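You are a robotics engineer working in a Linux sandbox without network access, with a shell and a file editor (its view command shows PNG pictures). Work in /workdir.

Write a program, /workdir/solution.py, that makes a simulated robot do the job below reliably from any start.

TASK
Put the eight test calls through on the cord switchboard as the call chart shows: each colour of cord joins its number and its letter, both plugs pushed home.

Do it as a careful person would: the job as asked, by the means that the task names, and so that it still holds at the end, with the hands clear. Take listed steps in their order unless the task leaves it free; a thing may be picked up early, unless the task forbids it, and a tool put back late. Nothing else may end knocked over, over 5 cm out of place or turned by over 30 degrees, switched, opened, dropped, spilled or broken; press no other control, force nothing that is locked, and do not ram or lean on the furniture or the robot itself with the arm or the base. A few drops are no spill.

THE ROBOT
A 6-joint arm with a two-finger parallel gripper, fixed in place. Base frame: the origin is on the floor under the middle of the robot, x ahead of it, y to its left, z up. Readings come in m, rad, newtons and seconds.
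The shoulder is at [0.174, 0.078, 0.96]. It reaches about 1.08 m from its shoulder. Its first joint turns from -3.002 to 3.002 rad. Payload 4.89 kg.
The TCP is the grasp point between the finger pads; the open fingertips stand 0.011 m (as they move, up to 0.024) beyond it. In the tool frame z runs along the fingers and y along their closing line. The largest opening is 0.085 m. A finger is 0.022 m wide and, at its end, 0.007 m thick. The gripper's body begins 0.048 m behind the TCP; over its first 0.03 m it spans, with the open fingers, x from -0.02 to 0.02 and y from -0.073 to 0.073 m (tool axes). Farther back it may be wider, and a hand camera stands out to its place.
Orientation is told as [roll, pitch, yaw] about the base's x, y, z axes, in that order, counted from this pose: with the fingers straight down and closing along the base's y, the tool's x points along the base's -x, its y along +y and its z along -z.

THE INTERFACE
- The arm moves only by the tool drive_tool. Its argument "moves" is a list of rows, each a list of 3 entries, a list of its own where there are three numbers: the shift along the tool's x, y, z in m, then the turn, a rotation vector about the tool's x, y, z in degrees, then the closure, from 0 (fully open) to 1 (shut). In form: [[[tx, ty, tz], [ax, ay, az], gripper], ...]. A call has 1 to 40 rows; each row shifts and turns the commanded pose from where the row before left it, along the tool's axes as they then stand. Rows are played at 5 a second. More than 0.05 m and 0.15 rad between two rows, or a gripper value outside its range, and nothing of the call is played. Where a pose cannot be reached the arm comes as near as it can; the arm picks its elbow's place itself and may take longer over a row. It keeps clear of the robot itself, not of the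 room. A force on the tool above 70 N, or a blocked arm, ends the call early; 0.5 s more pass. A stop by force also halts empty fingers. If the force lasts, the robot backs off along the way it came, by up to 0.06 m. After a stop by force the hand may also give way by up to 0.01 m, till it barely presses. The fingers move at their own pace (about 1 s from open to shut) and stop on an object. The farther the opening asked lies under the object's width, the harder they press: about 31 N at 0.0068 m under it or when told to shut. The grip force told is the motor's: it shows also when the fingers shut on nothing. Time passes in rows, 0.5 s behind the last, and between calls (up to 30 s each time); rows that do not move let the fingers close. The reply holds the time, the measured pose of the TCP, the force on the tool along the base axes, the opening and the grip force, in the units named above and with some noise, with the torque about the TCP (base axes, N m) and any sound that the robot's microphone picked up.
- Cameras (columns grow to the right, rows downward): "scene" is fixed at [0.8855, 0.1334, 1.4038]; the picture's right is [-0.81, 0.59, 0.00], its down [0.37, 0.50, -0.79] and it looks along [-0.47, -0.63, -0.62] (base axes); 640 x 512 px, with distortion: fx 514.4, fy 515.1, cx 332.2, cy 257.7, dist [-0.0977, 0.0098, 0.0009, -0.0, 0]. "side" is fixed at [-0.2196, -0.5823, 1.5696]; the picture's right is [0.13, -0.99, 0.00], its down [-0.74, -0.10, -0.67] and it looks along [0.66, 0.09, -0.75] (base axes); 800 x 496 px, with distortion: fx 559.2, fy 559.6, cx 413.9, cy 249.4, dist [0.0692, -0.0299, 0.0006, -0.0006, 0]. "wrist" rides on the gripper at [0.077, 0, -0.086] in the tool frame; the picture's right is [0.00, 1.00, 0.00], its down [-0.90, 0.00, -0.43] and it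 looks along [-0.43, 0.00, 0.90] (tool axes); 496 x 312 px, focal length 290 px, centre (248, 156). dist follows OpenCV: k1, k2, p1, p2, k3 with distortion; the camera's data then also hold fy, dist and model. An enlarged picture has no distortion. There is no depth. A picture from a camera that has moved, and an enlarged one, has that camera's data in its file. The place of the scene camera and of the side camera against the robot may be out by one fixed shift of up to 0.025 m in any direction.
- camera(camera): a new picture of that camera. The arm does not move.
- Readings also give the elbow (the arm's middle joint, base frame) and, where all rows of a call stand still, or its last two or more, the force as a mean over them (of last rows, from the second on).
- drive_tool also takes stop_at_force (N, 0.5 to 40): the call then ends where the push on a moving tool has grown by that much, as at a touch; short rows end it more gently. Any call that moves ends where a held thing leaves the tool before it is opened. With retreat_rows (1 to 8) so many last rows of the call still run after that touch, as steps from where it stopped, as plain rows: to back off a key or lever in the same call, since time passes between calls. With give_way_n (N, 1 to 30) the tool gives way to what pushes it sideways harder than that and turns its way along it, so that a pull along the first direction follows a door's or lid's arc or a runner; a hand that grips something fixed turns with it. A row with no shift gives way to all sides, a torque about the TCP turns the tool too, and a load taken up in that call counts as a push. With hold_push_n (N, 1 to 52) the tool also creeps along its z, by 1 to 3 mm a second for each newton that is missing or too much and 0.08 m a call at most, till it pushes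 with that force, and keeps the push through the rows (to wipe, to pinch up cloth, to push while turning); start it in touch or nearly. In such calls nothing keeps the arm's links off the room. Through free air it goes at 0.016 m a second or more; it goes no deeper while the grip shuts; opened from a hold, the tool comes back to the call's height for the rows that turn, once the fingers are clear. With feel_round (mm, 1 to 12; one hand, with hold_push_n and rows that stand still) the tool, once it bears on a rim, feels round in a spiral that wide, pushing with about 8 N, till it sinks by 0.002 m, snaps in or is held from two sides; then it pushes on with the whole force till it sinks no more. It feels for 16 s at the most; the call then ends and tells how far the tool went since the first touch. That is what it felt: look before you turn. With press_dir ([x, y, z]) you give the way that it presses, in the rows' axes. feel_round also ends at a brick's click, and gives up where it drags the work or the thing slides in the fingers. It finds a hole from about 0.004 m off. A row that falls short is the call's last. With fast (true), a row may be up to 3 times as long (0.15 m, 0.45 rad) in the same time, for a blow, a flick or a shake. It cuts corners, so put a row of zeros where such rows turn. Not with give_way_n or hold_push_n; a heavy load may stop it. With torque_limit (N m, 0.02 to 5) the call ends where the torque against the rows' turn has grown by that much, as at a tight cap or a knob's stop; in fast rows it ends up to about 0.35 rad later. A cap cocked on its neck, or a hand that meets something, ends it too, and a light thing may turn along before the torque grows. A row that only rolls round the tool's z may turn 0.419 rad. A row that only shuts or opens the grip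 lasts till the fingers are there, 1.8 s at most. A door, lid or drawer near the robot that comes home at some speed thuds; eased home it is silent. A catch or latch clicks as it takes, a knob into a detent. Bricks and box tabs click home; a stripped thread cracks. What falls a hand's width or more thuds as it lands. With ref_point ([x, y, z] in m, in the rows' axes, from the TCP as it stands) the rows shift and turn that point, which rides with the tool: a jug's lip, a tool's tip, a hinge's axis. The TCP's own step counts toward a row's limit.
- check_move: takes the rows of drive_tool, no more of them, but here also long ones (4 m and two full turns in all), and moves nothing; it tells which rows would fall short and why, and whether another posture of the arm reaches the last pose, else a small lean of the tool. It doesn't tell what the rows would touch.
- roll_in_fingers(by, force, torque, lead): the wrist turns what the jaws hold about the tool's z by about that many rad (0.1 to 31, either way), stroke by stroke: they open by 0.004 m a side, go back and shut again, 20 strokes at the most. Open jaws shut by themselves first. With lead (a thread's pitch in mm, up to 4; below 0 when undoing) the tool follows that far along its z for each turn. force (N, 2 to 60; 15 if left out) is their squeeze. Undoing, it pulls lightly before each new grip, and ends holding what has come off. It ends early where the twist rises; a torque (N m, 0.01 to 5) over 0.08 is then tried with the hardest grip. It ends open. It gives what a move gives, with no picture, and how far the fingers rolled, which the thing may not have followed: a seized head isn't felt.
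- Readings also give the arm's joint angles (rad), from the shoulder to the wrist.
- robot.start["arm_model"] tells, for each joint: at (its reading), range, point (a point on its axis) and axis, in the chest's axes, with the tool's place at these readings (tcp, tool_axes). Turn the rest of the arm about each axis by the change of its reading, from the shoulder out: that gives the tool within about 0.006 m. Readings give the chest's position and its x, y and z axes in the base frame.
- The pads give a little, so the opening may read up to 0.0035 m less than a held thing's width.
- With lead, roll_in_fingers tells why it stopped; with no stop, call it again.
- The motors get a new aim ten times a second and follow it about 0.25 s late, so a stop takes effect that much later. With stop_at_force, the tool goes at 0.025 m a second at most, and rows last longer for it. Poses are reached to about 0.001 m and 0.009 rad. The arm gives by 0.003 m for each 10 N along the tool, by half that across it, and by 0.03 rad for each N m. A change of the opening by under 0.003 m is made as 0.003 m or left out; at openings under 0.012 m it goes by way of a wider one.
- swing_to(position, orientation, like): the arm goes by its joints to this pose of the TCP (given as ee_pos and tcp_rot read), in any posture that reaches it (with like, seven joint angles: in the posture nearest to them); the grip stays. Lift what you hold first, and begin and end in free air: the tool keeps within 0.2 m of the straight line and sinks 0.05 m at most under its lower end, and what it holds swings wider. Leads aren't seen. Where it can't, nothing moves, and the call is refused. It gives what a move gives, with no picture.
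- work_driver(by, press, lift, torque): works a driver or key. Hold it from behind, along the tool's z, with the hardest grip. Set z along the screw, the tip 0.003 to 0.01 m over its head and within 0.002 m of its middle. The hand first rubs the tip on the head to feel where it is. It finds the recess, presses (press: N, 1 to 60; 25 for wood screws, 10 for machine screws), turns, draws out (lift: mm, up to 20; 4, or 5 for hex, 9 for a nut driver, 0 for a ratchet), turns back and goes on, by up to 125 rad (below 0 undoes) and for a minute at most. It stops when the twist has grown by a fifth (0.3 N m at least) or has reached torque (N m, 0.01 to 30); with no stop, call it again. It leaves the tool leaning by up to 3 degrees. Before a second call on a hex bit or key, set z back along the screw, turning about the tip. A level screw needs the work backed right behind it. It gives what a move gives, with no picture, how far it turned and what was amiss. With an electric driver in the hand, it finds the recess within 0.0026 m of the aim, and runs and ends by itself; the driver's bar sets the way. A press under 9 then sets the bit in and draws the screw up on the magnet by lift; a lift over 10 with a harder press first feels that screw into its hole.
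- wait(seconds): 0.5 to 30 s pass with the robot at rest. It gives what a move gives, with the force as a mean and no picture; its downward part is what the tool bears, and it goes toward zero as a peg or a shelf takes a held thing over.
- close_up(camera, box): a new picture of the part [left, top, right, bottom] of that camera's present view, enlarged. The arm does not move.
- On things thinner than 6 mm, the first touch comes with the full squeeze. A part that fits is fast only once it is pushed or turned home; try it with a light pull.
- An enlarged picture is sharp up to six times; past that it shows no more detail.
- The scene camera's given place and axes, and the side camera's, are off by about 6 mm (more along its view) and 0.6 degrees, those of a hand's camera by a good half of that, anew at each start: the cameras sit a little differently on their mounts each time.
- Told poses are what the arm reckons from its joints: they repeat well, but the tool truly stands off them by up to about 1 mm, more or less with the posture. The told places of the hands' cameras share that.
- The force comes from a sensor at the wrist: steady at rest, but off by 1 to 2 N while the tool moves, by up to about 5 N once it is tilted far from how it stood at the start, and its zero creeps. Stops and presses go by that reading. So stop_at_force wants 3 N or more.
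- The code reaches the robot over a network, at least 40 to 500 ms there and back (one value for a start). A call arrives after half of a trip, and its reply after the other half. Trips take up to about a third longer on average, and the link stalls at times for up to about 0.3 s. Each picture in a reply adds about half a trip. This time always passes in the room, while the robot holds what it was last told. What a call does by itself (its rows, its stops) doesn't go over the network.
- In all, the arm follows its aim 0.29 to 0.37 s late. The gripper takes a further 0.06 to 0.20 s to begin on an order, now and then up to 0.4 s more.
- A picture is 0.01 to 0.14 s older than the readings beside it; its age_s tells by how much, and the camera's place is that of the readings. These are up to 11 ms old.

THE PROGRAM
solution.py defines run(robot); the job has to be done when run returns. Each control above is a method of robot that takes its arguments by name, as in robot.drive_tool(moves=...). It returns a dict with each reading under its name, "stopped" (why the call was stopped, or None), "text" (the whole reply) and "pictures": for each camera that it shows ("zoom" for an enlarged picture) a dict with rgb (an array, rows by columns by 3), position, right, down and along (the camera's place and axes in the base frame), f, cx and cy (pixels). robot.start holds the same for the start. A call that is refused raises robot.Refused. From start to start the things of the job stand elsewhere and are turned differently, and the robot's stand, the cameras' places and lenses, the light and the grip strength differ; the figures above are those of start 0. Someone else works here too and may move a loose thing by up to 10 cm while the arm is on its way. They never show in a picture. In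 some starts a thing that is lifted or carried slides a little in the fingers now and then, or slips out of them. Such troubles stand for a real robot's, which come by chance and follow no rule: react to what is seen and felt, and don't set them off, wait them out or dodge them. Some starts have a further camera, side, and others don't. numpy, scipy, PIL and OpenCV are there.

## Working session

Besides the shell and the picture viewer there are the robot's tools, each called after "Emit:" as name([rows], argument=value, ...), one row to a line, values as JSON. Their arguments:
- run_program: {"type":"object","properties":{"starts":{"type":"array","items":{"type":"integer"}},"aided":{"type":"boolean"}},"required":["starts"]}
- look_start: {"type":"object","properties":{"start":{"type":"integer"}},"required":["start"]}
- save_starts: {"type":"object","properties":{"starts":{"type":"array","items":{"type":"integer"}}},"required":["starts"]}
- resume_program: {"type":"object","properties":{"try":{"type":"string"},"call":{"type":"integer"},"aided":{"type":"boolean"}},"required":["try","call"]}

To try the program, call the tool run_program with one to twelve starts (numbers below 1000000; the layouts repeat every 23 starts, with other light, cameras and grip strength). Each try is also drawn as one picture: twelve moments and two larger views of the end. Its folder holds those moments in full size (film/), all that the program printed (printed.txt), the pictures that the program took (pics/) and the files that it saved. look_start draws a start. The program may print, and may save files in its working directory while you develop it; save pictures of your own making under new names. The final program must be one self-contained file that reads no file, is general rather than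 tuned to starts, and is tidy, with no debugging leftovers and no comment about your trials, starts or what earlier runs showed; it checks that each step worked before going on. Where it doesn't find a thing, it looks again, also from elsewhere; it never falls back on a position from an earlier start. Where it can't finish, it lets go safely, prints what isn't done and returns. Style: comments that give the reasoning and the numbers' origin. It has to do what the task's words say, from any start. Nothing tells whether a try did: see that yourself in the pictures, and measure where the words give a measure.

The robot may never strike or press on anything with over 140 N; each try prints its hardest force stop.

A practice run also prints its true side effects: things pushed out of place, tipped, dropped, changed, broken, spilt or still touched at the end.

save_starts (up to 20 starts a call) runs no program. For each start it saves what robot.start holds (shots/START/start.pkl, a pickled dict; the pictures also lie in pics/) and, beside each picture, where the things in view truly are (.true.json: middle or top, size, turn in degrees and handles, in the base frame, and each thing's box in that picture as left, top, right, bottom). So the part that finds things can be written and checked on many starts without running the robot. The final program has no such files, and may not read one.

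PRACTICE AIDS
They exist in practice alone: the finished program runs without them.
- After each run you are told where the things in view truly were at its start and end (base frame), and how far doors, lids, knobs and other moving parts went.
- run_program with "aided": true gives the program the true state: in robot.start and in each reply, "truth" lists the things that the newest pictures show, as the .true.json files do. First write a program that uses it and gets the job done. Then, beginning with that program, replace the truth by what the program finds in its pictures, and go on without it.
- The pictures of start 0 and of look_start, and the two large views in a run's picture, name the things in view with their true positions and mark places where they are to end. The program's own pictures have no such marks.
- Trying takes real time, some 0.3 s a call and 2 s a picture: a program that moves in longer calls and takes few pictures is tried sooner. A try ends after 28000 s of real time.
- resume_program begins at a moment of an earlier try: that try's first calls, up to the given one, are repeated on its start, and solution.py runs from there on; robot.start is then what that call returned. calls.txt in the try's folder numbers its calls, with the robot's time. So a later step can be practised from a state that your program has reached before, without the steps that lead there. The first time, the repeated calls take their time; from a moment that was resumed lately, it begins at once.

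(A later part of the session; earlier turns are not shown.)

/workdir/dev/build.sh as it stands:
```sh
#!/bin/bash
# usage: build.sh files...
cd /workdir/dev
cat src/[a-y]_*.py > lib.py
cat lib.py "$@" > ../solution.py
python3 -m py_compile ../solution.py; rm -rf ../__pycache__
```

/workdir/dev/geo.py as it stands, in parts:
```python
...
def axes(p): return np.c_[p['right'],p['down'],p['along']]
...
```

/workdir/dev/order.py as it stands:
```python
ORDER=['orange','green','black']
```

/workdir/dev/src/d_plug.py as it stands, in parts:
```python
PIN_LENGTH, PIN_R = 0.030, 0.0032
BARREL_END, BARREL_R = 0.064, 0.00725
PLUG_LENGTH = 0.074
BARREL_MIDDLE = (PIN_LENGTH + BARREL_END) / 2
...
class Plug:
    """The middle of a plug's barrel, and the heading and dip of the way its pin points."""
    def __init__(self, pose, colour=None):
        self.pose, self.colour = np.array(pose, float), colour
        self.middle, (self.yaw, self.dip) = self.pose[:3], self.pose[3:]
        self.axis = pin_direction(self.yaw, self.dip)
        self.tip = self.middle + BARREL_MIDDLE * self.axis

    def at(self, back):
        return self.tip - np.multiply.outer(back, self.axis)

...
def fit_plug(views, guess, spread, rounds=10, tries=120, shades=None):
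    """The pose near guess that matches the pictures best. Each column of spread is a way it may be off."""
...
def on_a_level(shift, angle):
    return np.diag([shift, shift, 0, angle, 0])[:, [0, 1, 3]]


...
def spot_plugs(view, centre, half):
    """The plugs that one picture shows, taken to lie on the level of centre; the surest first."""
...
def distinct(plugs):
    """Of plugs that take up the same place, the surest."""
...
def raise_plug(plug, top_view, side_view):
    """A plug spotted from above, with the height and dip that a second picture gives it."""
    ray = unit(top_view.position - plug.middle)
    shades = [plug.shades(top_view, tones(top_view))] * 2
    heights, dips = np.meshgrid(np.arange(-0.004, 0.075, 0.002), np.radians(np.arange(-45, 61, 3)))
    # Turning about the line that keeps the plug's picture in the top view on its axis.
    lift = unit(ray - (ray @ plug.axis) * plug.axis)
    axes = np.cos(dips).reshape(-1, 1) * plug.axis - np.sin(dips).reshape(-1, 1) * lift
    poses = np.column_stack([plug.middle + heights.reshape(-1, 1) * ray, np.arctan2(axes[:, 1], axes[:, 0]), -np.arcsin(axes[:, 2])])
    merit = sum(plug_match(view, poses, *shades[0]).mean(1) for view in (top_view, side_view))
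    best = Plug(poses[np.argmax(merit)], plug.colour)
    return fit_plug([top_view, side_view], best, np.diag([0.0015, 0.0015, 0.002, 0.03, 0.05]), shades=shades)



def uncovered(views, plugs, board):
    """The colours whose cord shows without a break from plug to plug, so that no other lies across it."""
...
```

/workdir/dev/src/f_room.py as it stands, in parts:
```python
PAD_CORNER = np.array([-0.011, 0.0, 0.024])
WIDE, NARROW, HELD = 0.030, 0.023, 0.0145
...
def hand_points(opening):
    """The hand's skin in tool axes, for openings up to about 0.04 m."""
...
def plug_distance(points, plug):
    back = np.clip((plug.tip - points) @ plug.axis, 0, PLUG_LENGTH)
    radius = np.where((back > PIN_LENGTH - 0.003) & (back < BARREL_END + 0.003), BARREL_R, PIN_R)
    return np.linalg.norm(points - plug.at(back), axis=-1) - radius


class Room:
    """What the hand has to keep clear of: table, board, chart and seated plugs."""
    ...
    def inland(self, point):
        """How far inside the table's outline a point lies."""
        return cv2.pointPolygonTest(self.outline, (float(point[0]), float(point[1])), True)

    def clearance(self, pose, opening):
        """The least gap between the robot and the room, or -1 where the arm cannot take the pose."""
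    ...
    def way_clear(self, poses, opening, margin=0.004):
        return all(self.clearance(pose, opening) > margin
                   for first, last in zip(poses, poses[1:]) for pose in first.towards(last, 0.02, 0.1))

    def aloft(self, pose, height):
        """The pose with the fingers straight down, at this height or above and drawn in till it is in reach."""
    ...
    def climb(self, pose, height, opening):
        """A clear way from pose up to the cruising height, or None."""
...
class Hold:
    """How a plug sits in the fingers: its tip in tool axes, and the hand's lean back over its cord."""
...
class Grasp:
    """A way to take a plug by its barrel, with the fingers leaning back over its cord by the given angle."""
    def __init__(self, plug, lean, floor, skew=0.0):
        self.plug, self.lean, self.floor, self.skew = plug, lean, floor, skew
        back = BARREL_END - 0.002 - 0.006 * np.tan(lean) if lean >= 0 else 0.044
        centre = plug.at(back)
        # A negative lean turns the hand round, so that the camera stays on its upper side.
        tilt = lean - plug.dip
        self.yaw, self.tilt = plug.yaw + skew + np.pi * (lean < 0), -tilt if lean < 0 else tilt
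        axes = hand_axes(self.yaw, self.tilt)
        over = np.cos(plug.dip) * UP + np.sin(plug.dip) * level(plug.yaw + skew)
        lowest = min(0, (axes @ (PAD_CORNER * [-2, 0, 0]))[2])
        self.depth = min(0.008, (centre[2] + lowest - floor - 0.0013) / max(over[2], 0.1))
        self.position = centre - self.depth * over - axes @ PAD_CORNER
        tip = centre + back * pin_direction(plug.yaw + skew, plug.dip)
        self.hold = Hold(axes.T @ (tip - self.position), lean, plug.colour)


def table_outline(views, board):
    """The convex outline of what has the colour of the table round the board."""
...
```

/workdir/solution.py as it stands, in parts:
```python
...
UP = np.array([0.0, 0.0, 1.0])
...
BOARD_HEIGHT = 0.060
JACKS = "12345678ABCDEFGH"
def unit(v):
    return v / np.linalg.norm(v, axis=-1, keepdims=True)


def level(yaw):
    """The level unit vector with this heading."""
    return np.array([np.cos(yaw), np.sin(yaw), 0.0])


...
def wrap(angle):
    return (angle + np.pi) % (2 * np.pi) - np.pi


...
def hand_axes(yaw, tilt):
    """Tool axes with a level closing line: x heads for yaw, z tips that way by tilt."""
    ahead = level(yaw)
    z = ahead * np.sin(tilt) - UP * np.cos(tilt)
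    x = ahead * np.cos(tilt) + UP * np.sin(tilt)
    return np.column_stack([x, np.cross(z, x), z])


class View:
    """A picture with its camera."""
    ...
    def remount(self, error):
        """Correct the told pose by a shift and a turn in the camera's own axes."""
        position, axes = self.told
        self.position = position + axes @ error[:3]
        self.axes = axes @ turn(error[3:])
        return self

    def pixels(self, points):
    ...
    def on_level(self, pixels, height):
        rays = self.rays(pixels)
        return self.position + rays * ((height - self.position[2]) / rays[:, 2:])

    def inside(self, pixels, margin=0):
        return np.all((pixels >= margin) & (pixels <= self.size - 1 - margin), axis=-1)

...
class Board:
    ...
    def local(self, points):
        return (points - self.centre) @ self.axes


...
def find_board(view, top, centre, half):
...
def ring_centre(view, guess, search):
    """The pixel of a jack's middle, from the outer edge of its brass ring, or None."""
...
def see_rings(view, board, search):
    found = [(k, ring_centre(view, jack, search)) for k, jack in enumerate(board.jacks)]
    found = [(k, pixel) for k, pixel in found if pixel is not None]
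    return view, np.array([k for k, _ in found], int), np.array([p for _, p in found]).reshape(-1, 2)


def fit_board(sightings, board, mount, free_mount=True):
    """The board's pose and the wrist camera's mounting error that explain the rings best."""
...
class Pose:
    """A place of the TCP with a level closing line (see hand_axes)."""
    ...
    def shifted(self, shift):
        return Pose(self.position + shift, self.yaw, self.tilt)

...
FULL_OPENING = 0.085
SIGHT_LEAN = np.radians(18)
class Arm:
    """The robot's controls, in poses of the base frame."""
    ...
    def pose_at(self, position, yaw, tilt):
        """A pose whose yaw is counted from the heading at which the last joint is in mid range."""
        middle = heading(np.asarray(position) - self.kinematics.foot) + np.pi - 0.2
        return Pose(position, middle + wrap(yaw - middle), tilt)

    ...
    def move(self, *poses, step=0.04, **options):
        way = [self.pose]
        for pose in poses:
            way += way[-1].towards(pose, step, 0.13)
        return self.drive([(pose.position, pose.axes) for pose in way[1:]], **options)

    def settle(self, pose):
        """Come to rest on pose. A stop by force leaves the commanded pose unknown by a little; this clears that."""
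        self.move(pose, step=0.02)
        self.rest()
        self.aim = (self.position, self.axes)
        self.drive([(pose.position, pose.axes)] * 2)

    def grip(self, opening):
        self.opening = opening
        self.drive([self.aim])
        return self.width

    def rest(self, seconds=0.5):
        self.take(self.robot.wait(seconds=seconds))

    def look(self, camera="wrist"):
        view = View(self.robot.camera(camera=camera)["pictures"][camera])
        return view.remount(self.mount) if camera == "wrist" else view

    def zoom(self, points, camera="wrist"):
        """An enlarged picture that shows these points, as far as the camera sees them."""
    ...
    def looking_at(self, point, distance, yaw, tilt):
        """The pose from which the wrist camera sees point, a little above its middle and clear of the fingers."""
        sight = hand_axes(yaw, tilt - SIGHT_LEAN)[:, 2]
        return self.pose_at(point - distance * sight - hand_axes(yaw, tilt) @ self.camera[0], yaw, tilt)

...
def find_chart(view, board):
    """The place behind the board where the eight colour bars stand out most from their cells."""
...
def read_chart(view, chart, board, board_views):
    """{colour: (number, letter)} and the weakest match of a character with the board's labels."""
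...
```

```bash
cd /workdir/dev; mkdir -p old; mv src/g_job.py old/g_job_v1.py
cat > src/g_lookout.py <<'E'

CRUISE = 0.32
TILES = [(-0.32, 0.105), (-0.32, -0.125), (0, -0.13), (0.32, -0.125), (0.32, 0.105), (0, 0.14)]
TILE_HALF = np.array([0.225, 0.14])


class Setback(Exception):
    """A step did not work; the job looks again and goes on from what it then sees."""


def around(centre, half):
    return centre + half * np.array([[1, 0, 0], [-1, 0, 0], [0, 1, 0], [0, -1, 0]])


class Lookout:
    """Takes the wrist camera round the table, and keeps what it has seen."""

    def __init__(self, robot):
        self.arm = Arm(robot)
        self.room = None
        self.calls = {}
        self.loose = []
        self.free = set()

    @property
    def board(self):
        return self.room.board

    @property
    def front(self):
        """The heading from the numbers to the letters, which is towards the robot."""
        return self.board.yaw + np.pi / 2

    def on_table(self, x, y, height=BARREL_R):
        return self.board.centre + self.board.axes @ [x, y, height - BOARD_HEIGHT]

    def rectangle(self, centre, half):
        return centre + np.array([(x * half[0], y * half[1], 0) for x in (-1, 1) for y in (-1, 1)]) @ self.board.axes.T

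    def open_jacks(self, colour):
        return [jack for jack in self.calls[colour] if jack not in self.room.seated]

    def travel(self, goal, height=CRUISE):
        here, opening = self.arm.pose, min(self.arm.opening, WIDE)
        up, down = self.room.climb(here, height, opening), self.room.climb(goal, height, opening)
        if down is None:
            raise Setback("no clear way to a pose")
        way = [*(up or [here, self.room.aloft(here, height)]), *down[::-1]]
        lowest = min(here.position[2], goal.position[2]) - self.board.table
        if lowest > height - 0.08 and self.room.way_clear([here, goal], opening):
            way = [here, goal]
        if not self.arm.move(*way[1:]):
            raise Setback("the arm was stopped on its way")

    def view_from(self, point, distance, sight, swings=range(-90, 91, 15)):
        """Go where the wrist camera sees point as nearly along sight as the arm's reach allows."""
        options = []
        for swing in np.radians(swings):
            for tilt in np.radians(np.arange(-48, 50, 6)):
                miss = np.arccos(np.clip(hand_axes(self.front + swing, tilt - SIGHT_LEAN)[:, 2] @ unit(sight), -1, 1))
                options.append((miss + 0.1 * abs(swing), self.front + swing, tilt))
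        for _, yaw, tilt in sorted(options):
            pose = self.arm.looking_at(point, distance, yaw, tilt)
            if self.room.clearance(pose, WIDE) > 0.02 and self.room.climb(pose, CRUISE, WIDE):
                return self.travel(pose)
        raise Setback("no place to look from")

    def find_things(self):
        arm, start = self.arm, self.arm.robot.start
        found = [find_board(View(picture), 0.80, arm.kinematics.foot + [0.25, -0.3, 0], 0.9)
                 for name, picture in start["pictures"].items() if name != "wrist"]
        self.room = Room(arm.kinematics, max(found, key=lambda pair: pair[0])[1])
        self.travel(arm.looking_at(self.board.centre, 0.36, self.front, 0))
        views = [arm.look()]
        self.room.board = find_board(views[0], self.board.top, self.board.centre, 0.3)[1]
        self.travel(arm.looking_at(self.on_table(0, -0.33, 0.18), 0.5, self.front, np.radians(-40)))
        self.room.chart = find_chart(arm.look(), self.board)[1]
        for shift, distance, yaw, tilt in ((0.07, 0.25, 70, 35), (0.11, 0.22, 0, 12), (0, 0.2, 0, -30),
                                           (-0.11, 0.22, 0, 12), (-0.07, 0.25, -70, 35)):
            point = self.board.centre + shift * self.board.axes[:, 0]
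            for further in (1, 1.3):
                pose = arm.looking_at(point, further * distance, self.front + np.radians(yaw), np.radians(tilt))
                if self.room.clearance(pose, WIDE) > 0.03 and self.room.climb(pose, 0.15, WIDE):
                    self.travel(pose, 0.15)
                    views.append(arm.look())
                    break
        for search in (0.012, 0.003):
            rings = [see_rings(view.remount(arm.mount), self.board, search) for view in views]
            self.room.board, arm.mount, error = fit_board(rings, self.board, np.zeros(6))
        self.log("board", self.board.pose.round(4).tolist(), arm.mount * 1000, "err %.2f" % (error * 1000), [len(r[1]) for r in rings])

    def read_calls(self):
        for distance in (0.5, 0.42, 0.58):
            self.view_from(self.board.centre, distance - 0.08, -UP, [0])
            labels = [self.arm.zoom(self.rectangle(self.board.centre + side * 0.08 * self.board.axes[:, 0], (0.09, 0.075)))
                      for side in (-1, 1)]
            chart = self.room.chart
            self.view_from(chart.at(np.array([0, 0.17])), distance, np.cross(chart.up, chart.right))
            view = self.arm.zoom(chart.at(np.array([[-0.23, -0.02], [0.23, -0.02], [-0.23, 0.28], [0.23, 0.28]])))
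            score, self.room.chart = find_chart(view, self.board)
            calls, weakest = read_chart(view, self.room.chart, self.board, labels)
            self.log("chart %.2f weakest %.2f" % (score, weakest), " ".join(k[:3] + v[0] + v[1] for k, v in calls.items()))
            if len(calls) == 8 and weakest > 0.7:
                self.calls = calls
                return
        raise Setback("the chart could not be read")

    def plugs_in(self, view, centre, half):
        """The plugs on the table that a picture shows, without look-alikes on the board or the chart."""
        def in_the_open(plug):
            ray = plug.middle + np.outer(np.arange(0, 0.3, 0.01), unit(view.position - plug.middle))
            return self.room.distance(ray).min() > 0
        return [plug for plug in spot_plugs(view, centre, half) if plug.score > 0.33 and in_the_open(plug)]

    def note(self, plugs):
        """Keep the first of these plugs, as many of each colour as are not seated."""
        self.loose = [plug for colour in self.calls
                      for plug in [p for p in plugs if p.colour == colour][:len(self.open_jacks(colour))]]

    def survey(self):
        """Look over the table for the loose plugs: first where they were last seen, then if need be everywhere."""
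        cords = [self.board.local(plug.at(np.array([0.05, 0.15, 0.25])))[:, :2] for plug in self.loose]
        likely = {int(np.argmin(np.max(abs(spot - TILES) / TILE_HALF, axis=1))) for cord in cords for spot in cord}
        views, wide, plugs = [], [], []
        self.arm.opening = FULL_OPENING
        for batch in (likely, set(range(len(TILES))) - likely):
            for index in sorted(batch):
                centre = self.on_table(*TILES[index])
                self.view_from(centre, 0.46, -UP, [0])
                views.append(self.arm.zoom(self.rectangle(centre, TILE_HALF)))
                plugs += self.plugs_in(views[-1], centre, 0.27)
                if self.room.outline is None:
                    wide.append(self.arm.look())
            self.note(distinct(plugs))
            if len(self.loose) + len(self.room.seated) == len(JACKS) and all(plug.score > 0.42 for plug in self.loose):
                break
        if wide:
            self.room.outline = table_outline(wide, self.board)
        self.free = uncovered(views, self.loose, self.board) if self.loose else set()
        self.log("survey", " ".join("%s%.2f" % (p.colour[:3], p.score) for p in self.loose), "covered", {p.colour for p in self.loose} - self.free)

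    def locate(self, colour, near, half=0.1):
        """The plugs of this colour near a place, measured from two directions."""
        toward = unit((near - self.arm.kinematics.foot) * [1, 1, 0])
        outward = unit((near - self.board.centre) * [1, 1, 0])
        views = []
        for sight in (0.7 * toward - 0.3 * outward - UP, -UP):
            self.view_from(near, 0.40, sight)
            views.append(self.arm.zoom(around(near, half)))
        side, top = views
        found = self.plugs_in(top, near, 1.7 * half)
        for index, plug in enumerate(found):
            if plug.colour == colour:
                raised = raise_plug(plug, top, side)
                self.log("  raise", "%.2f %.2f" % (plug.quality, raised.quality), "z %.1f dip %.1f" % ((raised.middle[2] - self.board.table - BARREL_R) * 1000, np.degrees(raised.dip)))
                lying = raised.middle[2] < self.board.table + BARREL_R + 0.002 and abs(raised.dip - 0.02) < 0.07
                if raised.quality > 0.7 * plug.quality and not lying:
                    found[index] = raised
        unseen = [plug for plug in self.loose if plug.colour != colour and not top.inside(top.pixels(plug.at(np.array([0, PLUG_LENGTH]))), 5).all()]
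        self.note(distinct(found + unseen))
        return [plug for plug in self.loose if plug.colour == colour]
E
cat > src/h_job.py <<'E'

HANG = 0.34
REACH = 0.25


class Job(Lookout):
    """Plans and makes the moves."""

    def __init__(self, robot):
        super().__init__(robot)
        self.origin = None
        self.setbacks = {}

    # ---- planning

    def grasp_pose(self, grasp):
        return self.arm.pose_at(grasp.position, grasp.yaw, grasp.tilt)

    @staticmethod
    def before(pose):
        return pose.shifted(0.025 * UP - 0.015 * pose.axes[:, 2])

    def workable(self, grasp):
        """The opening with which this grasp can be made, or None."""
        pose = self.grasp_pose(grasp)
        others = [other for other in self.loose if other is not grasp.plug and np.linalg.norm(other.middle - grasp.plug.middle) < 0.15]
        for opening in (WIDE, NARROW)[:1 if abs(grasp.skew) > 0.2 else 2]:
            hand = pose.position + hand_points(opening) @ pose.axes.T
            if (self.room.clearance(pose, opening) > 0.003 and all(plug_distance(hand, other).min() > 0 for other in others)
                    and self.room.way_clear([self.before(pose), pose], opening, 0.002) and self.room.climb(self.before(pose), CRUISE, opening)):
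                return opening
        return None

    def upright(self, hold, tip, yaw):
        """The pose that has the held plug upright, with its tip at this place."""
        tilt = hold.lean - np.pi / 2
        return self.arm.pose_at(tip - hand_axes(yaw, tilt) @ hold.tip, yaw, tilt)

    def seat_yaw(self, hold, jack):
        """The heading for the hand at a jack that is nearest to the board's front, or None."""
        for swing in (0, 15, -15, 30, -30, 45, -45, 60, -60, 80, -80):
            yaw = self.front + np.radians(swing)
            home = self.upright(hold, self.board.jack(jack) - PIN_LENGTH * UP, yaw)
            if self.room.clearance(home, 0.024) > 0.003 and self.room.climb(home.shifted(0.05 * UP), CRUISE, HELD):
                return yaw
        return None

    def direct_grasp(self, plugs, jack):
        """The best (grasp, opening) from which one of the plugs can go straight into the jack."""
        leans = (55, 60, 50) if jack.isdigit() else (45, 55, 35, 28)
        for skew in (0, 8, -8, 15, -15):
            for lean in np.radians(leans):
                for plug in plugs:
                    grasp = Grasp(plug, lean, self.board.table, np.radians(skew))
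                    opening = self.workable(grasp)
                    if opening and self.seat_yaw(grasp.hold, jack) is not None:
                        return grasp, opening
        return None

    def any_grasp(self, plugs):
        for skew in (0, 12, -12, 25, -25, 35, -35):
            for lean in np.radians((20, -20, 35, -35, 8, -8, 50, -50)):
                for plug in plugs:
                    grasp = Grasp(plug, lean, self.board.table, np.radians(skew))
                    opening = self.workable(grasp)
                    if opening:
                        return grasp, opening
        return None

    def elbow_room(self, plug):
        """The least gap between a lying plug and the other loose plugs with their cords."""
        line = plug.at(np.linspace(0, 0.09, 7))
        others = [other.at(np.linspace(0, 0.24, 17)) for other in self.loose if other.colour != plug.colour]
        return np.linalg.norm(line[:, None] - np.vstack(others), axis=-1).min() if others else 1

    def handy(self, plug, lean):
        """The share of places near this one at which a plug could be taken with that lean."""
        astray = [Plug(plug.pose + [*(0.02 * level(way)), 0, 0]) for way in np.arange(4) * np.pi / 2 + self.board.yaw]
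        return np.mean([self.room.clearance(self.grasp_pose(Grasp(other, lean, self.board.table)), WIDE) > 0.003 for other in astray])

    def landing(self, colour, jack):
        """Where the far plug of a cord is best laid down, with its tail towards the jack."""
        options = []
        end = self.board.yaw + (0 if self.board.local(self.board.jack(jack))[0] > 0 else np.pi)
        for swing in np.radians(np.arange(-48, 49, 4)):
            middle = self.board.jack(jack) + (REACH - BARREL_MIDDLE) * level(end + swing)
            plug = Plug([*middle[:2], self.board.table + BARREL_R, end + swing, 0], colour)
            merit = (np.clip(self.room.inland(plug.tip) / 0.12, 0, 1) * min(self.room.distance(plug.middle) / 0.08, 1)
                     * min(0.5 + self.elbow_room(plug) / 0.08, 1) * (0.7 + 0.3 * self.handy(plug, np.radians(35))))
            options.append((merit - 0.1 * abs(swing), plug))
        return max(options, key=lambda option: option[0])[1]

    # ---- handling

    def carry(self, *poses, step=0.025):
        way = [self.arm.pose]
        for pose in poses:
            if not self.room.way_clear([way[-1], pose], HELD, 0.002):
                self.log("  detour")
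                way += [self.room.aloft(way[-1], 0.15), self.room.aloft(pose, 0.15)]
            way.append(pose)
        if not self.arm.move(*way[1:], step=step) or self.arm.width < HELD - 0.003:
            raise Setback("the plug slipped in the fingers or the arm was stopped")

    def pick(self, grasp, opening):
        arm, plug = self.arm, grasp.plug
        arm.opening = opening
        self.travel(self.before(self.grasp_pose(grasp)))
        arm.settle(arm.pose)
        view = arm.zoom(plug.at(np.array([-0.015, 0.085])))
        seen = fit_plug([view], plug, on_a_level(0.0025, 0.05))
        self.log("pregrasp", (seen.middle - plug.middle) * 1000, "%.1f q %.2f" % (np.degrees(seen.yaw - plug.yaw), seen.quality))
        if seen.quality < 0.35:
            raise Setback("the plug is no longer where it was")
        for raised in (0, 0.0032):
            grasp = Grasp(seen, grasp.lean, self.board.table + raised, grasp.skew)
            pose = self.grasp_pose(grasp)
            arm.move(pose.shifted(0.016 * UP), step=0.02)
            idle = arm.force
            arm.move(pose, step=0.004, stop_at_force=8)
            off = arm.position - pose.position
            if off[2] > 0.003:
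                arm.move(self.before(pose))
                raise Setback("the fingers came down on something")
            width = arm.grip(0)
            self.log("grip", off * 1000, width, arm.reading["gripper_force"], arm.force - idle)
            if abs(width - HELD) < 0.001:
                self.origin = pose
                return grasp.hold
            arm.grip(opening)
            arm.move(self.before(pose))
            if not HELD < width < HELD + 0.006:
                break
        raise Setback("the fingers did not close on the barrel alone")

    def lay_down(self, pose):
        self.origin = None
        self.arm.move(self.before(pose), pose.shifted(0.015 * UP), step=0.02)
        self.arm.move(pose.shifted(0.001 * UP), step=0.005, stop_at_force=8)
        self.arm.grip(NARROW)
        self.arm.move(self.before(self.arm.pose))

    def let_go(self):
        """Put what is still in the fingers back where it came from."""
        if self.origin and self.arm.width > 0.002:
            self.travel(self.before(self.origin), 0.2)
            self.lay_down(self.origin)
        self.origin = None
        self.arm.grip(WIDE)

    def see_hold(self, hold, jack, touching):
        """The hold as the wrist camera shows it. One picture gives no depth, but a tip that touches the board does."""
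        arm = self.arm
        pose = Pose(arm.position, arm.pose.yaw, arm.pose.tilt)
        guess = hold.plug(pose)
        view = arm.zoom(np.vstack([guess.at(np.array([-0.015, 0.075])), around(self.board.jack(jack), 0.012)]))
        ahead, aside = level(pose.yaw), level(pose.yaw + np.pi / 2)
        if touching:
            guess = Plug(guess.pose + [0, 0, self.board.top - 0.001 - guess.tip[2], 0, 0])
            spread = np.array([[*(0.005 * ahead), 0, 0], [*(0.001 * aside), 0, 0], [*(0.08 * BARREL_MIDDLE * ahead), 0, 0.08]])
        else:
            spread = np.array([[*(0.004 * UP), 0, 0], [*(0.0005 * aside), 0, 0]])
        seen = fit_plug([view], guess, spread.T)
        ring = ring_centre(view, self.board.jack(jack), 0.003)
        shift = seen.tip - hold.plug(pose).tip
        self.log("hand", touching, self.board.axes.T @ shift * 1000, "dip %.1f q %.2f" % (np.degrees(seen.dip - guess.dip), seen.quality), "ring",
                 None if ring is None else self.board.axes.T @ (view.on_level(ring, self.board.top)[0] - self.board.jack(jack)) * 1000)
        if seen.quality < 0.35 or not touching and abs(shift[2]) < 0.0025:
            return hold
        turned = seen.dip - guess.dip
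        return Hold(hold.tip + pose.axes.T @ shift, hold.lean + turned * (abs(turned) > 0.1), hold.colour)

    def seat(self, hold, jack, yaw):
        arm, hole = self.arm, self.board.jack(jack)
        for attempt in range(4):
            arm.settle(self.upright(hold, hole + 0.015 * UP, yaw))
            if arm.width < HELD - 0.003:
                raise Setback("the plug slipped in the fingers")
            if attempt == 0:
                hold = self.see_hold(hold, jack, False)
            mouth = self.upright(hold, hole, yaw)
            idle = arm.force
            went = arm.move(mouth.shifted(-0.010 * UP), step=0.005, stop_at_force=8)
            sunk = mouth.position[2] - arm.position[2]
            self.log("enter", round(sunk * 1000, 1), self.board.axes.T @ (arm.force - idle), went)
            if went or sunk > 0.007:
                break
            hold = self.see_hold(hold, jack, True)
            arm.move(arm.pose.shifted(0.012 * UP), step=0.01)
        else:
            arm.move(arm.pose.shifted(0.06 * UP))
            raise Setback("the pin does not find the jack")
        arm.move(mouth.shifted(-(PIN_LENGTH + 0.016) * UP), step=0.005, stop_at_force=35)
        clicked = "snap" in str(arm.reading.get("heard"))
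        self.log("push", round((mouth.position[2] - arm.position[2]) * 1000, 1), self.board.axes.T @ (arm.force - idle), arm.reading.get("heard"), arm.width)
        arm.move(mouth.shifted((arm.position[2] - mouth.position[2]) * UP))
        arm.grip(0.024)
        self.origin = None
        self.room.seated[jack] = hold.colour
        if not clicked or self.always_press:
            self.press_home(jack, arm.pose)
        arm.move(arm.pose.shifted(-0.09 * arm.pose.axes[:, 2]), step=0.02)

    def press_home(self, jack, pose):
        """Push on the barrel's shoulder with the fingertips, which lie round the cord without pinching it."""
        arm = self.arm
        shoulder = self.board.jack(jack) + (BARREL_END - PIN_LENGTH) * UP
        home = Pose(shoulder - pose.axes @ (PAD_CORNER * [-1, 1, 1]), pose.yaw, pose.tilt)
        arm.settle(home.shifted(0.016 * UP))
        arm.grip(0.0085)
        idle = arm.force
        arm.move(home.shifted(-0.025 * UP), step=0.005, stop_at_force=40)
        self.log("press", self.board.axes.T @ (arm.position - home.position) * 1000, self.board.axes.T @ (arm.force - idle), arm.reading.get("heard"), arm.width)
        arm.move(home.shifted(0.008 * UP))
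        arm.grip(0.024)

    def first_plug(self, grasp, opening, jack):
        landing = self.landing(grasp.plug.colour, jack)
        hold = self.pick(grasp, opening)
        yaw = self.seat_yaw(hold, jack) or self.seat_yaw(grasp.hold, jack)

        def over(point, height):
            return self.upright(hold, np.append(point[:2], self.board.table + height), yaw)

        source, hole = grasp.plug.at(0.08), self.board.jack(jack)
        start = landing.tip + 0.03 * level(yaw)
        way = [*self.lift(), over(source, HANG)]
        crossed = np.linspace(source, start, 20)
        if self.room.distance(crossed).min() < 0.04:
            way += [over(source, HANG + 0.2), over(start, HANG + 0.2)]
        self.log("landing", self.board.local(landing.tip), "cross", len(way) > 4)
        self.carry(*way, over(start, HANG))
        self.arm.rest(1.5)
        self.film(landing.tip + 0.15 * UP)
        height = 0.16 if self.room.seated else 0.10
        self.carry(over(start, 0.28), over(0.75 * start + 0.25 * hole, 0.19), over(0.3 * start + 0.7 * hole, height), over(hole, height), step=0.02)
        self.loose = [plug for plug in self.loose if plug.colour != landing.colour] + [landing]
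        self.seat(hold, jack, yaw)

    def lift(self, height=0.2):
        here = self.arm.pose
        return (self.room.climb(here, height, HELD) or [here, self.before(here), self.room.aloft(here, height)])[1:]

    def second_plug(self, grasp, opening, jack):
        hold = self.pick(grasp, opening)
        yaw = self.seat_yaw(hold, jack) or self.seat_yaw(grasp.hold, jack)
        hover = self.upright(hold, self.board.jack(jack) + 0.13 * UP, yaw)
        self.carry(*self.lift(), hover)
        self.seat(hold, jack, yaw)
        self.loose = [plug for plug in self.loose if plug.colour != hold.colour]

    def fetch(self, grasp, opening, jack):
        """Lay a plug that cannot be taken straight to its jack where it can be."""
        plug, options = grasp.plug, []
        tether = [self.board.jack(name) for name in self.calls[plug.colour] if name in self.room.seated]
        for x in np.arange(-0.42, 0.43, 0.02):
            for y in np.arange(-0.2, 0.11, 0.02):
                for swing in (0, 0.4, -0.4, 0.8, -0.8):
                    moved = Plug([*self.on_table(x, y), plug.yaw + swing, 0], plug.colour)
                    cost = np.linalg.norm(moved.middle - plug.middle) + 0.05 * abs(swing)
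                    if cost < 0.3 and all(np.linalg.norm(moved.at(PLUG_LENGTH) - hole) < 0.28 for hole in tether):
                        options.append((cost + max(0, 0.04 - self.elbow_room(moved)) * 3, len(options), moved))
        for _, _, moved in sorted(options):
            if self.room.inland(moved.middle) < 0.06 or self.room.distance(moved.tip) < 0.04:
                continue
            laying = Grasp(moved, grasp.lean, self.board.table)
            if self.handy(moved, np.radians(55 if jack.isdigit() else 35)) == 1 and self.room.clearance(self.grasp_pose(laying), WIDE) > 0.004:
                break
        else:
            raise Setback("no free place on the table")
        self.log("fetch to", self.board.local(moved.tip), round(np.degrees(wrap(moved.yaw - self.board.yaw))))
        self.pick(grasp, opening)
        down = self.grasp_pose(laying)
        self.carry(*self.lift(0.1), self.room.aloft(down, 0.1))
        self.lay_down(down)
        self.loose = [other for other in self.loose if other is not plug] + [moved]

    def step(self, colour):
        """Bring this colour's call one step further."""
        jack = self.open_jacks(colour)[0]
        known = sorted((plug.middle for plug in self.loose if plug.colour == colour), key=lambda spot: self.board.local(spot)[1])
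        if known and np.linalg.norm(known[0] - known[-1]) > 0.1:
            known = known[self.setbacks.get(colour, 0) % 2:][:1]
        plugs = self.locate(colour, np.append(np.mean(known, axis=0)[:2], self.board.table + BARREL_R)) if known else []
        self.log("located", colour, [(self.board.local(p.tip).round(3).tolist(), round(np.degrees(wrap(p.yaw - self.board.yaw))), round(np.degrees(p.dip))) for p in plugs])
        if not plugs:
            self.survey()
            raise Setback(f"no loose {colour} plug in sight")
        plugs.sort(key=lambda plug: self.board.local(plug.middle)[1])
        direct = self.direct_grasp(plugs, jack)
        if direct:
            self.log("direct", jack, np.degrees([direct[0].lean, direct[0].skew]), direct[1])
            (self.first_plug if len(self.open_jacks(colour)) == 2 else self.second_plug)(*direct, jack)
            return
        other = self.any_grasp(plugs)
        if other is None:
            raise Setback(f"no way to take hold of a {colour} plug")
        self.log("fetch", np.degrees([other[0].lean, other[0].skew]), other[1])
        self.fetch(*other, jack)

    def urgency(self, colour):
        """Sorts the cords: begun ones first, then those that lie on top, on their jack's side, and nearest the middle."""
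        place = self.board.local(self.board.jack(self.calls[colour][0]))[0]
        sides = [self.board.local(plug.middle)[0] for plug in self.loose if plug.colour == colour]
        return (self.setbacks.get(colour, 0) // 4, len(self.open_jacks(colour)), not sides, colour not in self.free,
                place * sum(sides) < 0, abs(place))

    def connect(self):
        current = None
        for _ in range(60):
            pending = [colour for colour in self.calls if self.open_jacks(colour) and self.setbacks.get(colour, 0) < self.patience]
            if not pending:
                return
            try:
                if current not in pending or self.setbacks.get(current, 0) % 4 == 3:
                    self.film(self.board.centre, 0.3)
                    self.survey()
                    current = min(pending, key=self.urgency)
                self.step(current)
            except Setback as setback:
                self.log("SETBACK", current, setback)
                self.film(self.board.centre, 0.45)
                self.setbacks[current] = self.setbacks.get(current, 0) + 1
                self.let_go()
E
python3 - <<'E'
p='src/d_plug.py'; s=open(p).read()
s=s.replace("""    return fit_plug([top_view, side_view], best, np.diag([0.0015, 0.0015, 0.002, 0.03, 0.05]), shades=shades)""",
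"""    raised = fit_plug([top_view, side_view], best, np.diag([0.0015, 0.0015, 0.002, 0.03, 0.05]), shades=shades)
    raised.score, raised.tones = plug.score, plug.tones
    return raised""")
s=s.replace("""        self.pose, self.colour = np.array(pose, float), colour
""","""        self.pose, self.colour = np.array(pose, float), colour
        self.quality = self.score = 0.4
        self.tones = None
""")
open(p,'w').write(s)
p='src/f_room.py'; s=open(p).read()
s=s.replace("self.depth = min(0.008,","self.depth = min(0.0062,")
open(p,'w').write(s)
E
cat > dbg.py <<'E'

import pickle, time, traceback
np.set_printoptions(precision=2,suppress=True,linewidth=200)
LOG=open('log.txt','w'); CALLS=[0]; SETB=[]
def _log(self,*a):
    print('[%d t%.0f]'%(CALLS[0],self.arm.reading['t']),*[x.round(2).tolist() if isinstance(x,np.ndarray) else x for x in a],file=LOG,flush=True)
    if a[0]=='SETBACK': SETB.append('%s:%s'%(str(a[1])[:3],str(a[2])[:24]))
    if self.room and self.room.chart:
        STATES[CALLS[0]]=pickle.dumps(dict(board=self.board.pose,mount=self.arm.mount,chart=(*self.room.chart.foot,self.room.chart.yaw),outline=self.room.outline,seated=self.room.seated,calls=self.calls,loose=[(p.pose,p.colour) for p in self.loose]))
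STATES={}
Lookout.log=_log
def _film(self,X,half=0.25):
    if FILM:
        self.arm.zoom(np.vstack([around(X,half),X+UP*half*0.6,X-UP*half*0.4]),'scene')
Lookout.film=_film
class Counting:
    def __init__(s,r): s.r=r; s.start=r.start; s.Refused=r.Refused; s.pics={}
    def __getattr__(s,n):
        f=getattr(s.r,n)
        def g(**k):
            CALLS[0]+=1; out=f(**k)
            if n in('camera','close_up'): print('   pic',CALLS[0],k['camera'],file=PICS,flush=True)
            if n=='drive_tool':
                st=out['stopped'] and 'as much as was asked' not in out['stopped']
                if st or 'out of reach' in out['text'] or out.get('heard') not in (None,'snap',['snap']) or np.linalg.norm(out['wrist_force'])>9 and 'stop_at_force' not in k:
                    print('   call',CALLS[0],str(out['stopped'])[:90],'REACH' if 'out of reach' in out['text'] else '',out.get('heard'),out['wrist_force'],out['width'],file=LOG,flush=True)
            return out
        return g
PICS=open('piclist.txt','w')
def run(robot):
    job=Job(Counting(robot)); job.always_press=PRESS; job.patience=PATIENCE
    try:
        job.find_things()
        job.read_calls()
        pickle.dump((job.board.pose,job.arm.mount,job.room.chart.foot,job.room.chart.yaw),open('state.pkl','wb'))
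        job.connect()
        job.arm.opening=FULL_OPENING
        for sight in (-UP,-UP-1.5*job.board.axes[:,1]):
            job.view_from(job.board.centre+0.02*UP,0.36,sight,[0]); job.arm.zoom(job.rectangle(job.board.centre+0.02*UP,(0.2,0.1)))
        job.log('end')
    except Exception: traceback.print_exc(limit=-3)
    finally:
        pickle.dump(STATES,open('states.pkl','wb'))
        print(len(job.room.seated),'seated t%.0f'%job.arm.reading['t'],SETB)
E
echo "FILM=True; PRESS=False; PATIENCE=4" > order.py; ./build.sh order.py dbg.py; python3 -m pyflakes ../solution.py 2>&1 | head
```

```text
python3.13: No module named pyflakes
```

Emit:
run_program(starts=[1,9,18], aided=true)

```text
start 1: the program ran to its end; ended at 1197 s after 609 calls; force stops 0; side effects: none; picture: runs/013_start1/film.png
truly, at the start (base frame, m): red patch cord middle [0.234, -0.806, 0.743]; red patch plug middle [0.316, -0.713, 0.747], turned -52.0 degrees; red patch plug middle [0.343, -0.747, 0.747], turned 129.0 degrees; blue patch cord middle [0.855, -0.327, 0.743]; blue patch plug middle [0.748, -0.389, 0.747], turned 131.0 degrees; blue patch plug middle [0.776, -0.423, 0.747], turned 131.0 degrees; yellow patch cord middle [0.387, -0.902, 0.743]; yellow patch plug middle [0.458, -0.8, 0.747], turned 135.0 degrees; yellow patch plug middle [0.489, -0.832, 0.747], turned -45.0 degrees; green patch cord middle [0.745, -0.176, 0.743]; green patch plug middle [0.64, -0.243, 0.747], turned -48.0 degrees; green patch plug middle [0.67, -0.275, 0.747], turned 133.0 degrees; white patch cord middle [0.95, -0.453, 0.743]; white patch plug middle [0.832, -0.491, 0.747], turned -62.0 degrees; white patch plug middle [0.853, -0.53, 0.747], turned 118.0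 degrees; orange patch cord middle [0.3, -0.858, 0.743]
truly, at the end (base frame, m): red patch cord middle [0.609, -0.523, 0.874]; red patch plug middle [0.65, -0.465, 0.807], turned -45.0 degrees; red patch plug middle [0.544, -0.474, 0.807], turned -134.0 degrees; blue patch cord middle [0.671, -0.455, 0.842]; blue patch plug middle [0.622, -0.494, 0.807], turned 139.0 degrees; blue patch plug middle [0.6, -0.416, 0.807], turned -135.0 degrees; yellow patch cord middle [0.536, -0.486, 0.851]; yellow patch plug middle [0.594, -0.522, 0.807], turned 5.0 degrees; yellow patch plug middle [0.46, -0.559, 0.807], turned -96.0 degrees; green patch cord middle [0.626, -0.518, 0.832]; green patch plug middle [0.572, -0.445, 0.807], turned 67.0 degrees; green patch plug middle [0.566, -0.551, 0.807], turned 137.0 degrees; white patch cord middle [0.827, -0.364, 0.743]; white patch plug middle [0.781, -0.479, 0.747], turned 164.0 degrees; white patch plug middle [0.799, -0.48, 0.747], turned -22.0 degrees; orange patch cord middle [0.57, -0.561, 0.861]
14 seated t1197 ['whi:no way to take hold of a', 'whi:no way to take hold of a', 'whi:no way to take hold of a', 'yel:the plug slipped in the ', 'pur:the plug slipped in the ', 'pur:the plug slipped in the ', 'whi:no way to take hold of a']

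start 9: the program ran to its end; ended at 1069 s after 560 calls; force stops 0; side effects: none; picture: runs/013_start9/film.png
truly, at the start (base frame, m): red patch cord middle [0.133, -0.784, 0.743]; red patch plug middle [0.2, -0.68, 0.747], turned -44.0 degrees; red patch plug middle [0.232, -0.711, 0.747], turned 137.0 degrees; blue patch cord middle [0.71, -0.31, 0.743]; blue patch plug middle [0.615, -0.391, 0.747], turned 141.0 degrees; blue patch plug middle [0.649, -0.419, 0.747], turned 141.0 degrees; yellow patch cord middle [0.246, -0.931, 0.743]; yellow patch plug middle [0.316, -0.829, 0.747], turned 136.0 degrees; yellow patch plug middle [0.347, -0.859, 0.747], turned -45.0 degrees; green patch cord middle [0.567, -0.199, 0.743]; green patch plug middle [0.469, -0.275, 0.747], turned -42.0 degrees; green patch plug middle [0.502, -0.305, 0.747], turned 138.0 degrees; white patch cord middle [0.772, -0.497, 0.743]; white patch plug middle [0.695, -0.595, 0.747], turned -29.0 degrees; white patch plug middle [0.734, -0.616, 0.747], turned 152.0 degrees; orange patch cord middle [0.208, -0.858, 0.743]
truly, at the end (base frame, m): red patch cord middle [0.498, -0.549, 0.875]; red patch plug middle [0.546, -0.497, 0.807], turned -53.0 degrees; red patch plug middle [0.44, -0.492, 0.807], turned -139.0 degrees; blue patch cord middle [0.559, -0.499, 0.825]; blue patch plug middle [0.503, -0.442, 0.807], turned 39.0 degrees; blue patch plug middle [0.515, -0.522, 0.807], turned 130.0 degrees; yellow patch cord middle [0.202, -0.843, 0.743]; yellow patch plug middle [0.324, -0.818, 0.747], turned -84.0 degrees; yellow patch plug middle [0.322, -0.844, 0.747], turned 97.0 degrees; green patch cord middle [0.516, -0.547, 0.831]; green patch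 plug middle [0.471, -0.467, 0.807], turned 73.0 degrees; green patch plug middle [0.452, -0.571, 0.807], turned 128.0 degrees; white patch cord middle [0.374, -0.648, 0.83]; white patch plug middle [0.42, -0.596, 0.807], turned 129.0 degrees; white patch plug middle [0.283, -0.616, 0.807], turned -123.0 degrees; orange patch cord middle [0.445, -0.586, 0.83]
14 seated t1068 ['yel:no way to take hold of a', 'yel:no way to take hold of a', 'yel:no way to take hold of a', 'yel:no way to take hold of a', 'whi:the plug slipped in the ', 'whi:the fingers did not clos', 'whi:the plug slipped in the ']

start 18: the program ran to its end; ended at 1166 s after 656 calls; force stops 0; side effects: none; picture: runs/013_start18/film.png
truly, at the start (base frame, m): red patch cord middle [0.254, -0.819, 0.743]; red patch plug middle [0.315, -0.712, 0.747], turned -40.0 degrees; red patch plug middle [0.349, -0.74, 0.747], turned 140.0 degrees; blue patch cord middle [0.852, -0.318, 0.743]; blue patch plug middle [0.752, -0.392, 0.747], turned 137.0 degrees; blue patch plug middle [0.784, -0.422, 0.747], turned 138.0 degrees; yellow patch cord middle [0.396, -0.875, 0.743]; yellow patch plug middle [0.477, -0.78, 0.747], turned 130.0 degrees; yellow patch plug middle [0.505, -0.814, 0.747], turned -51.0 degrees; green patch cord middle [0.741, -0.164, 0.743]; green patch plug middle [0.649, -0.247, 0.747], turned -38.0 degrees; green patch plug middle [0.684, -0.274, 0.747], turned 142.0 degrees; white patch cord middle [0.921, -0.46, 0.743]; white patch plug middle [0.812, -0.519, 0.747], turned -52.0 degrees; white patch plug middle [0.84, -0.553, 0.747], turned 129.0 degrees; orange patch cord middle [0.326, -0.858, 0.743]
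truly, at the end (base frame, m): red patch cord middle [0.658, -0.525, 0.867]; red patch plug middle [0.67, -0.49, 0.807], turned -49.0 degrees; red patch plug middle [0.564, -0.491, 0.807], turned -175.0 degrees; blue patch cord middle [0.687, -0.513, 0.846]; blue patch plug middle [0.641, -0.517, 0.807], turned 132.0 degrees; blue patch plug middle [0.624, -0.438, 0.807], turned -173.0 degrees; yellow patch cord middle [0.556, -0.508, 0.844]; yellow patch plug middle [0.611, -0.543, 0.807], turned 4.0 degrees; yellow patch plug middle [0.475, -0.571, 0.807], turned -102.0 degrees; green patch cord middle [0.642, -0.542, 0.828]; green patch plug middle [0.594, -0.465, 0.807], turned 74.0 degrees; green patch plug middle [0.581, -0.57, 0.807], turned 132.0 degrees; white patch cord middle [0.512, -0.662, 0.83]; white patch plug middle [0.551, -0.597, 0.807], turned 131.0 degrees; white patch plug middle [0.415, -0.624, 0.807], turned -173.0 degrees; orange patch cord middle [0.587, -0.581, 0.854]
16 seated t1166 ['gre:the fingers came down on', 'blu:the pin does not find th', 'yel:the plug slipped in the ']
```

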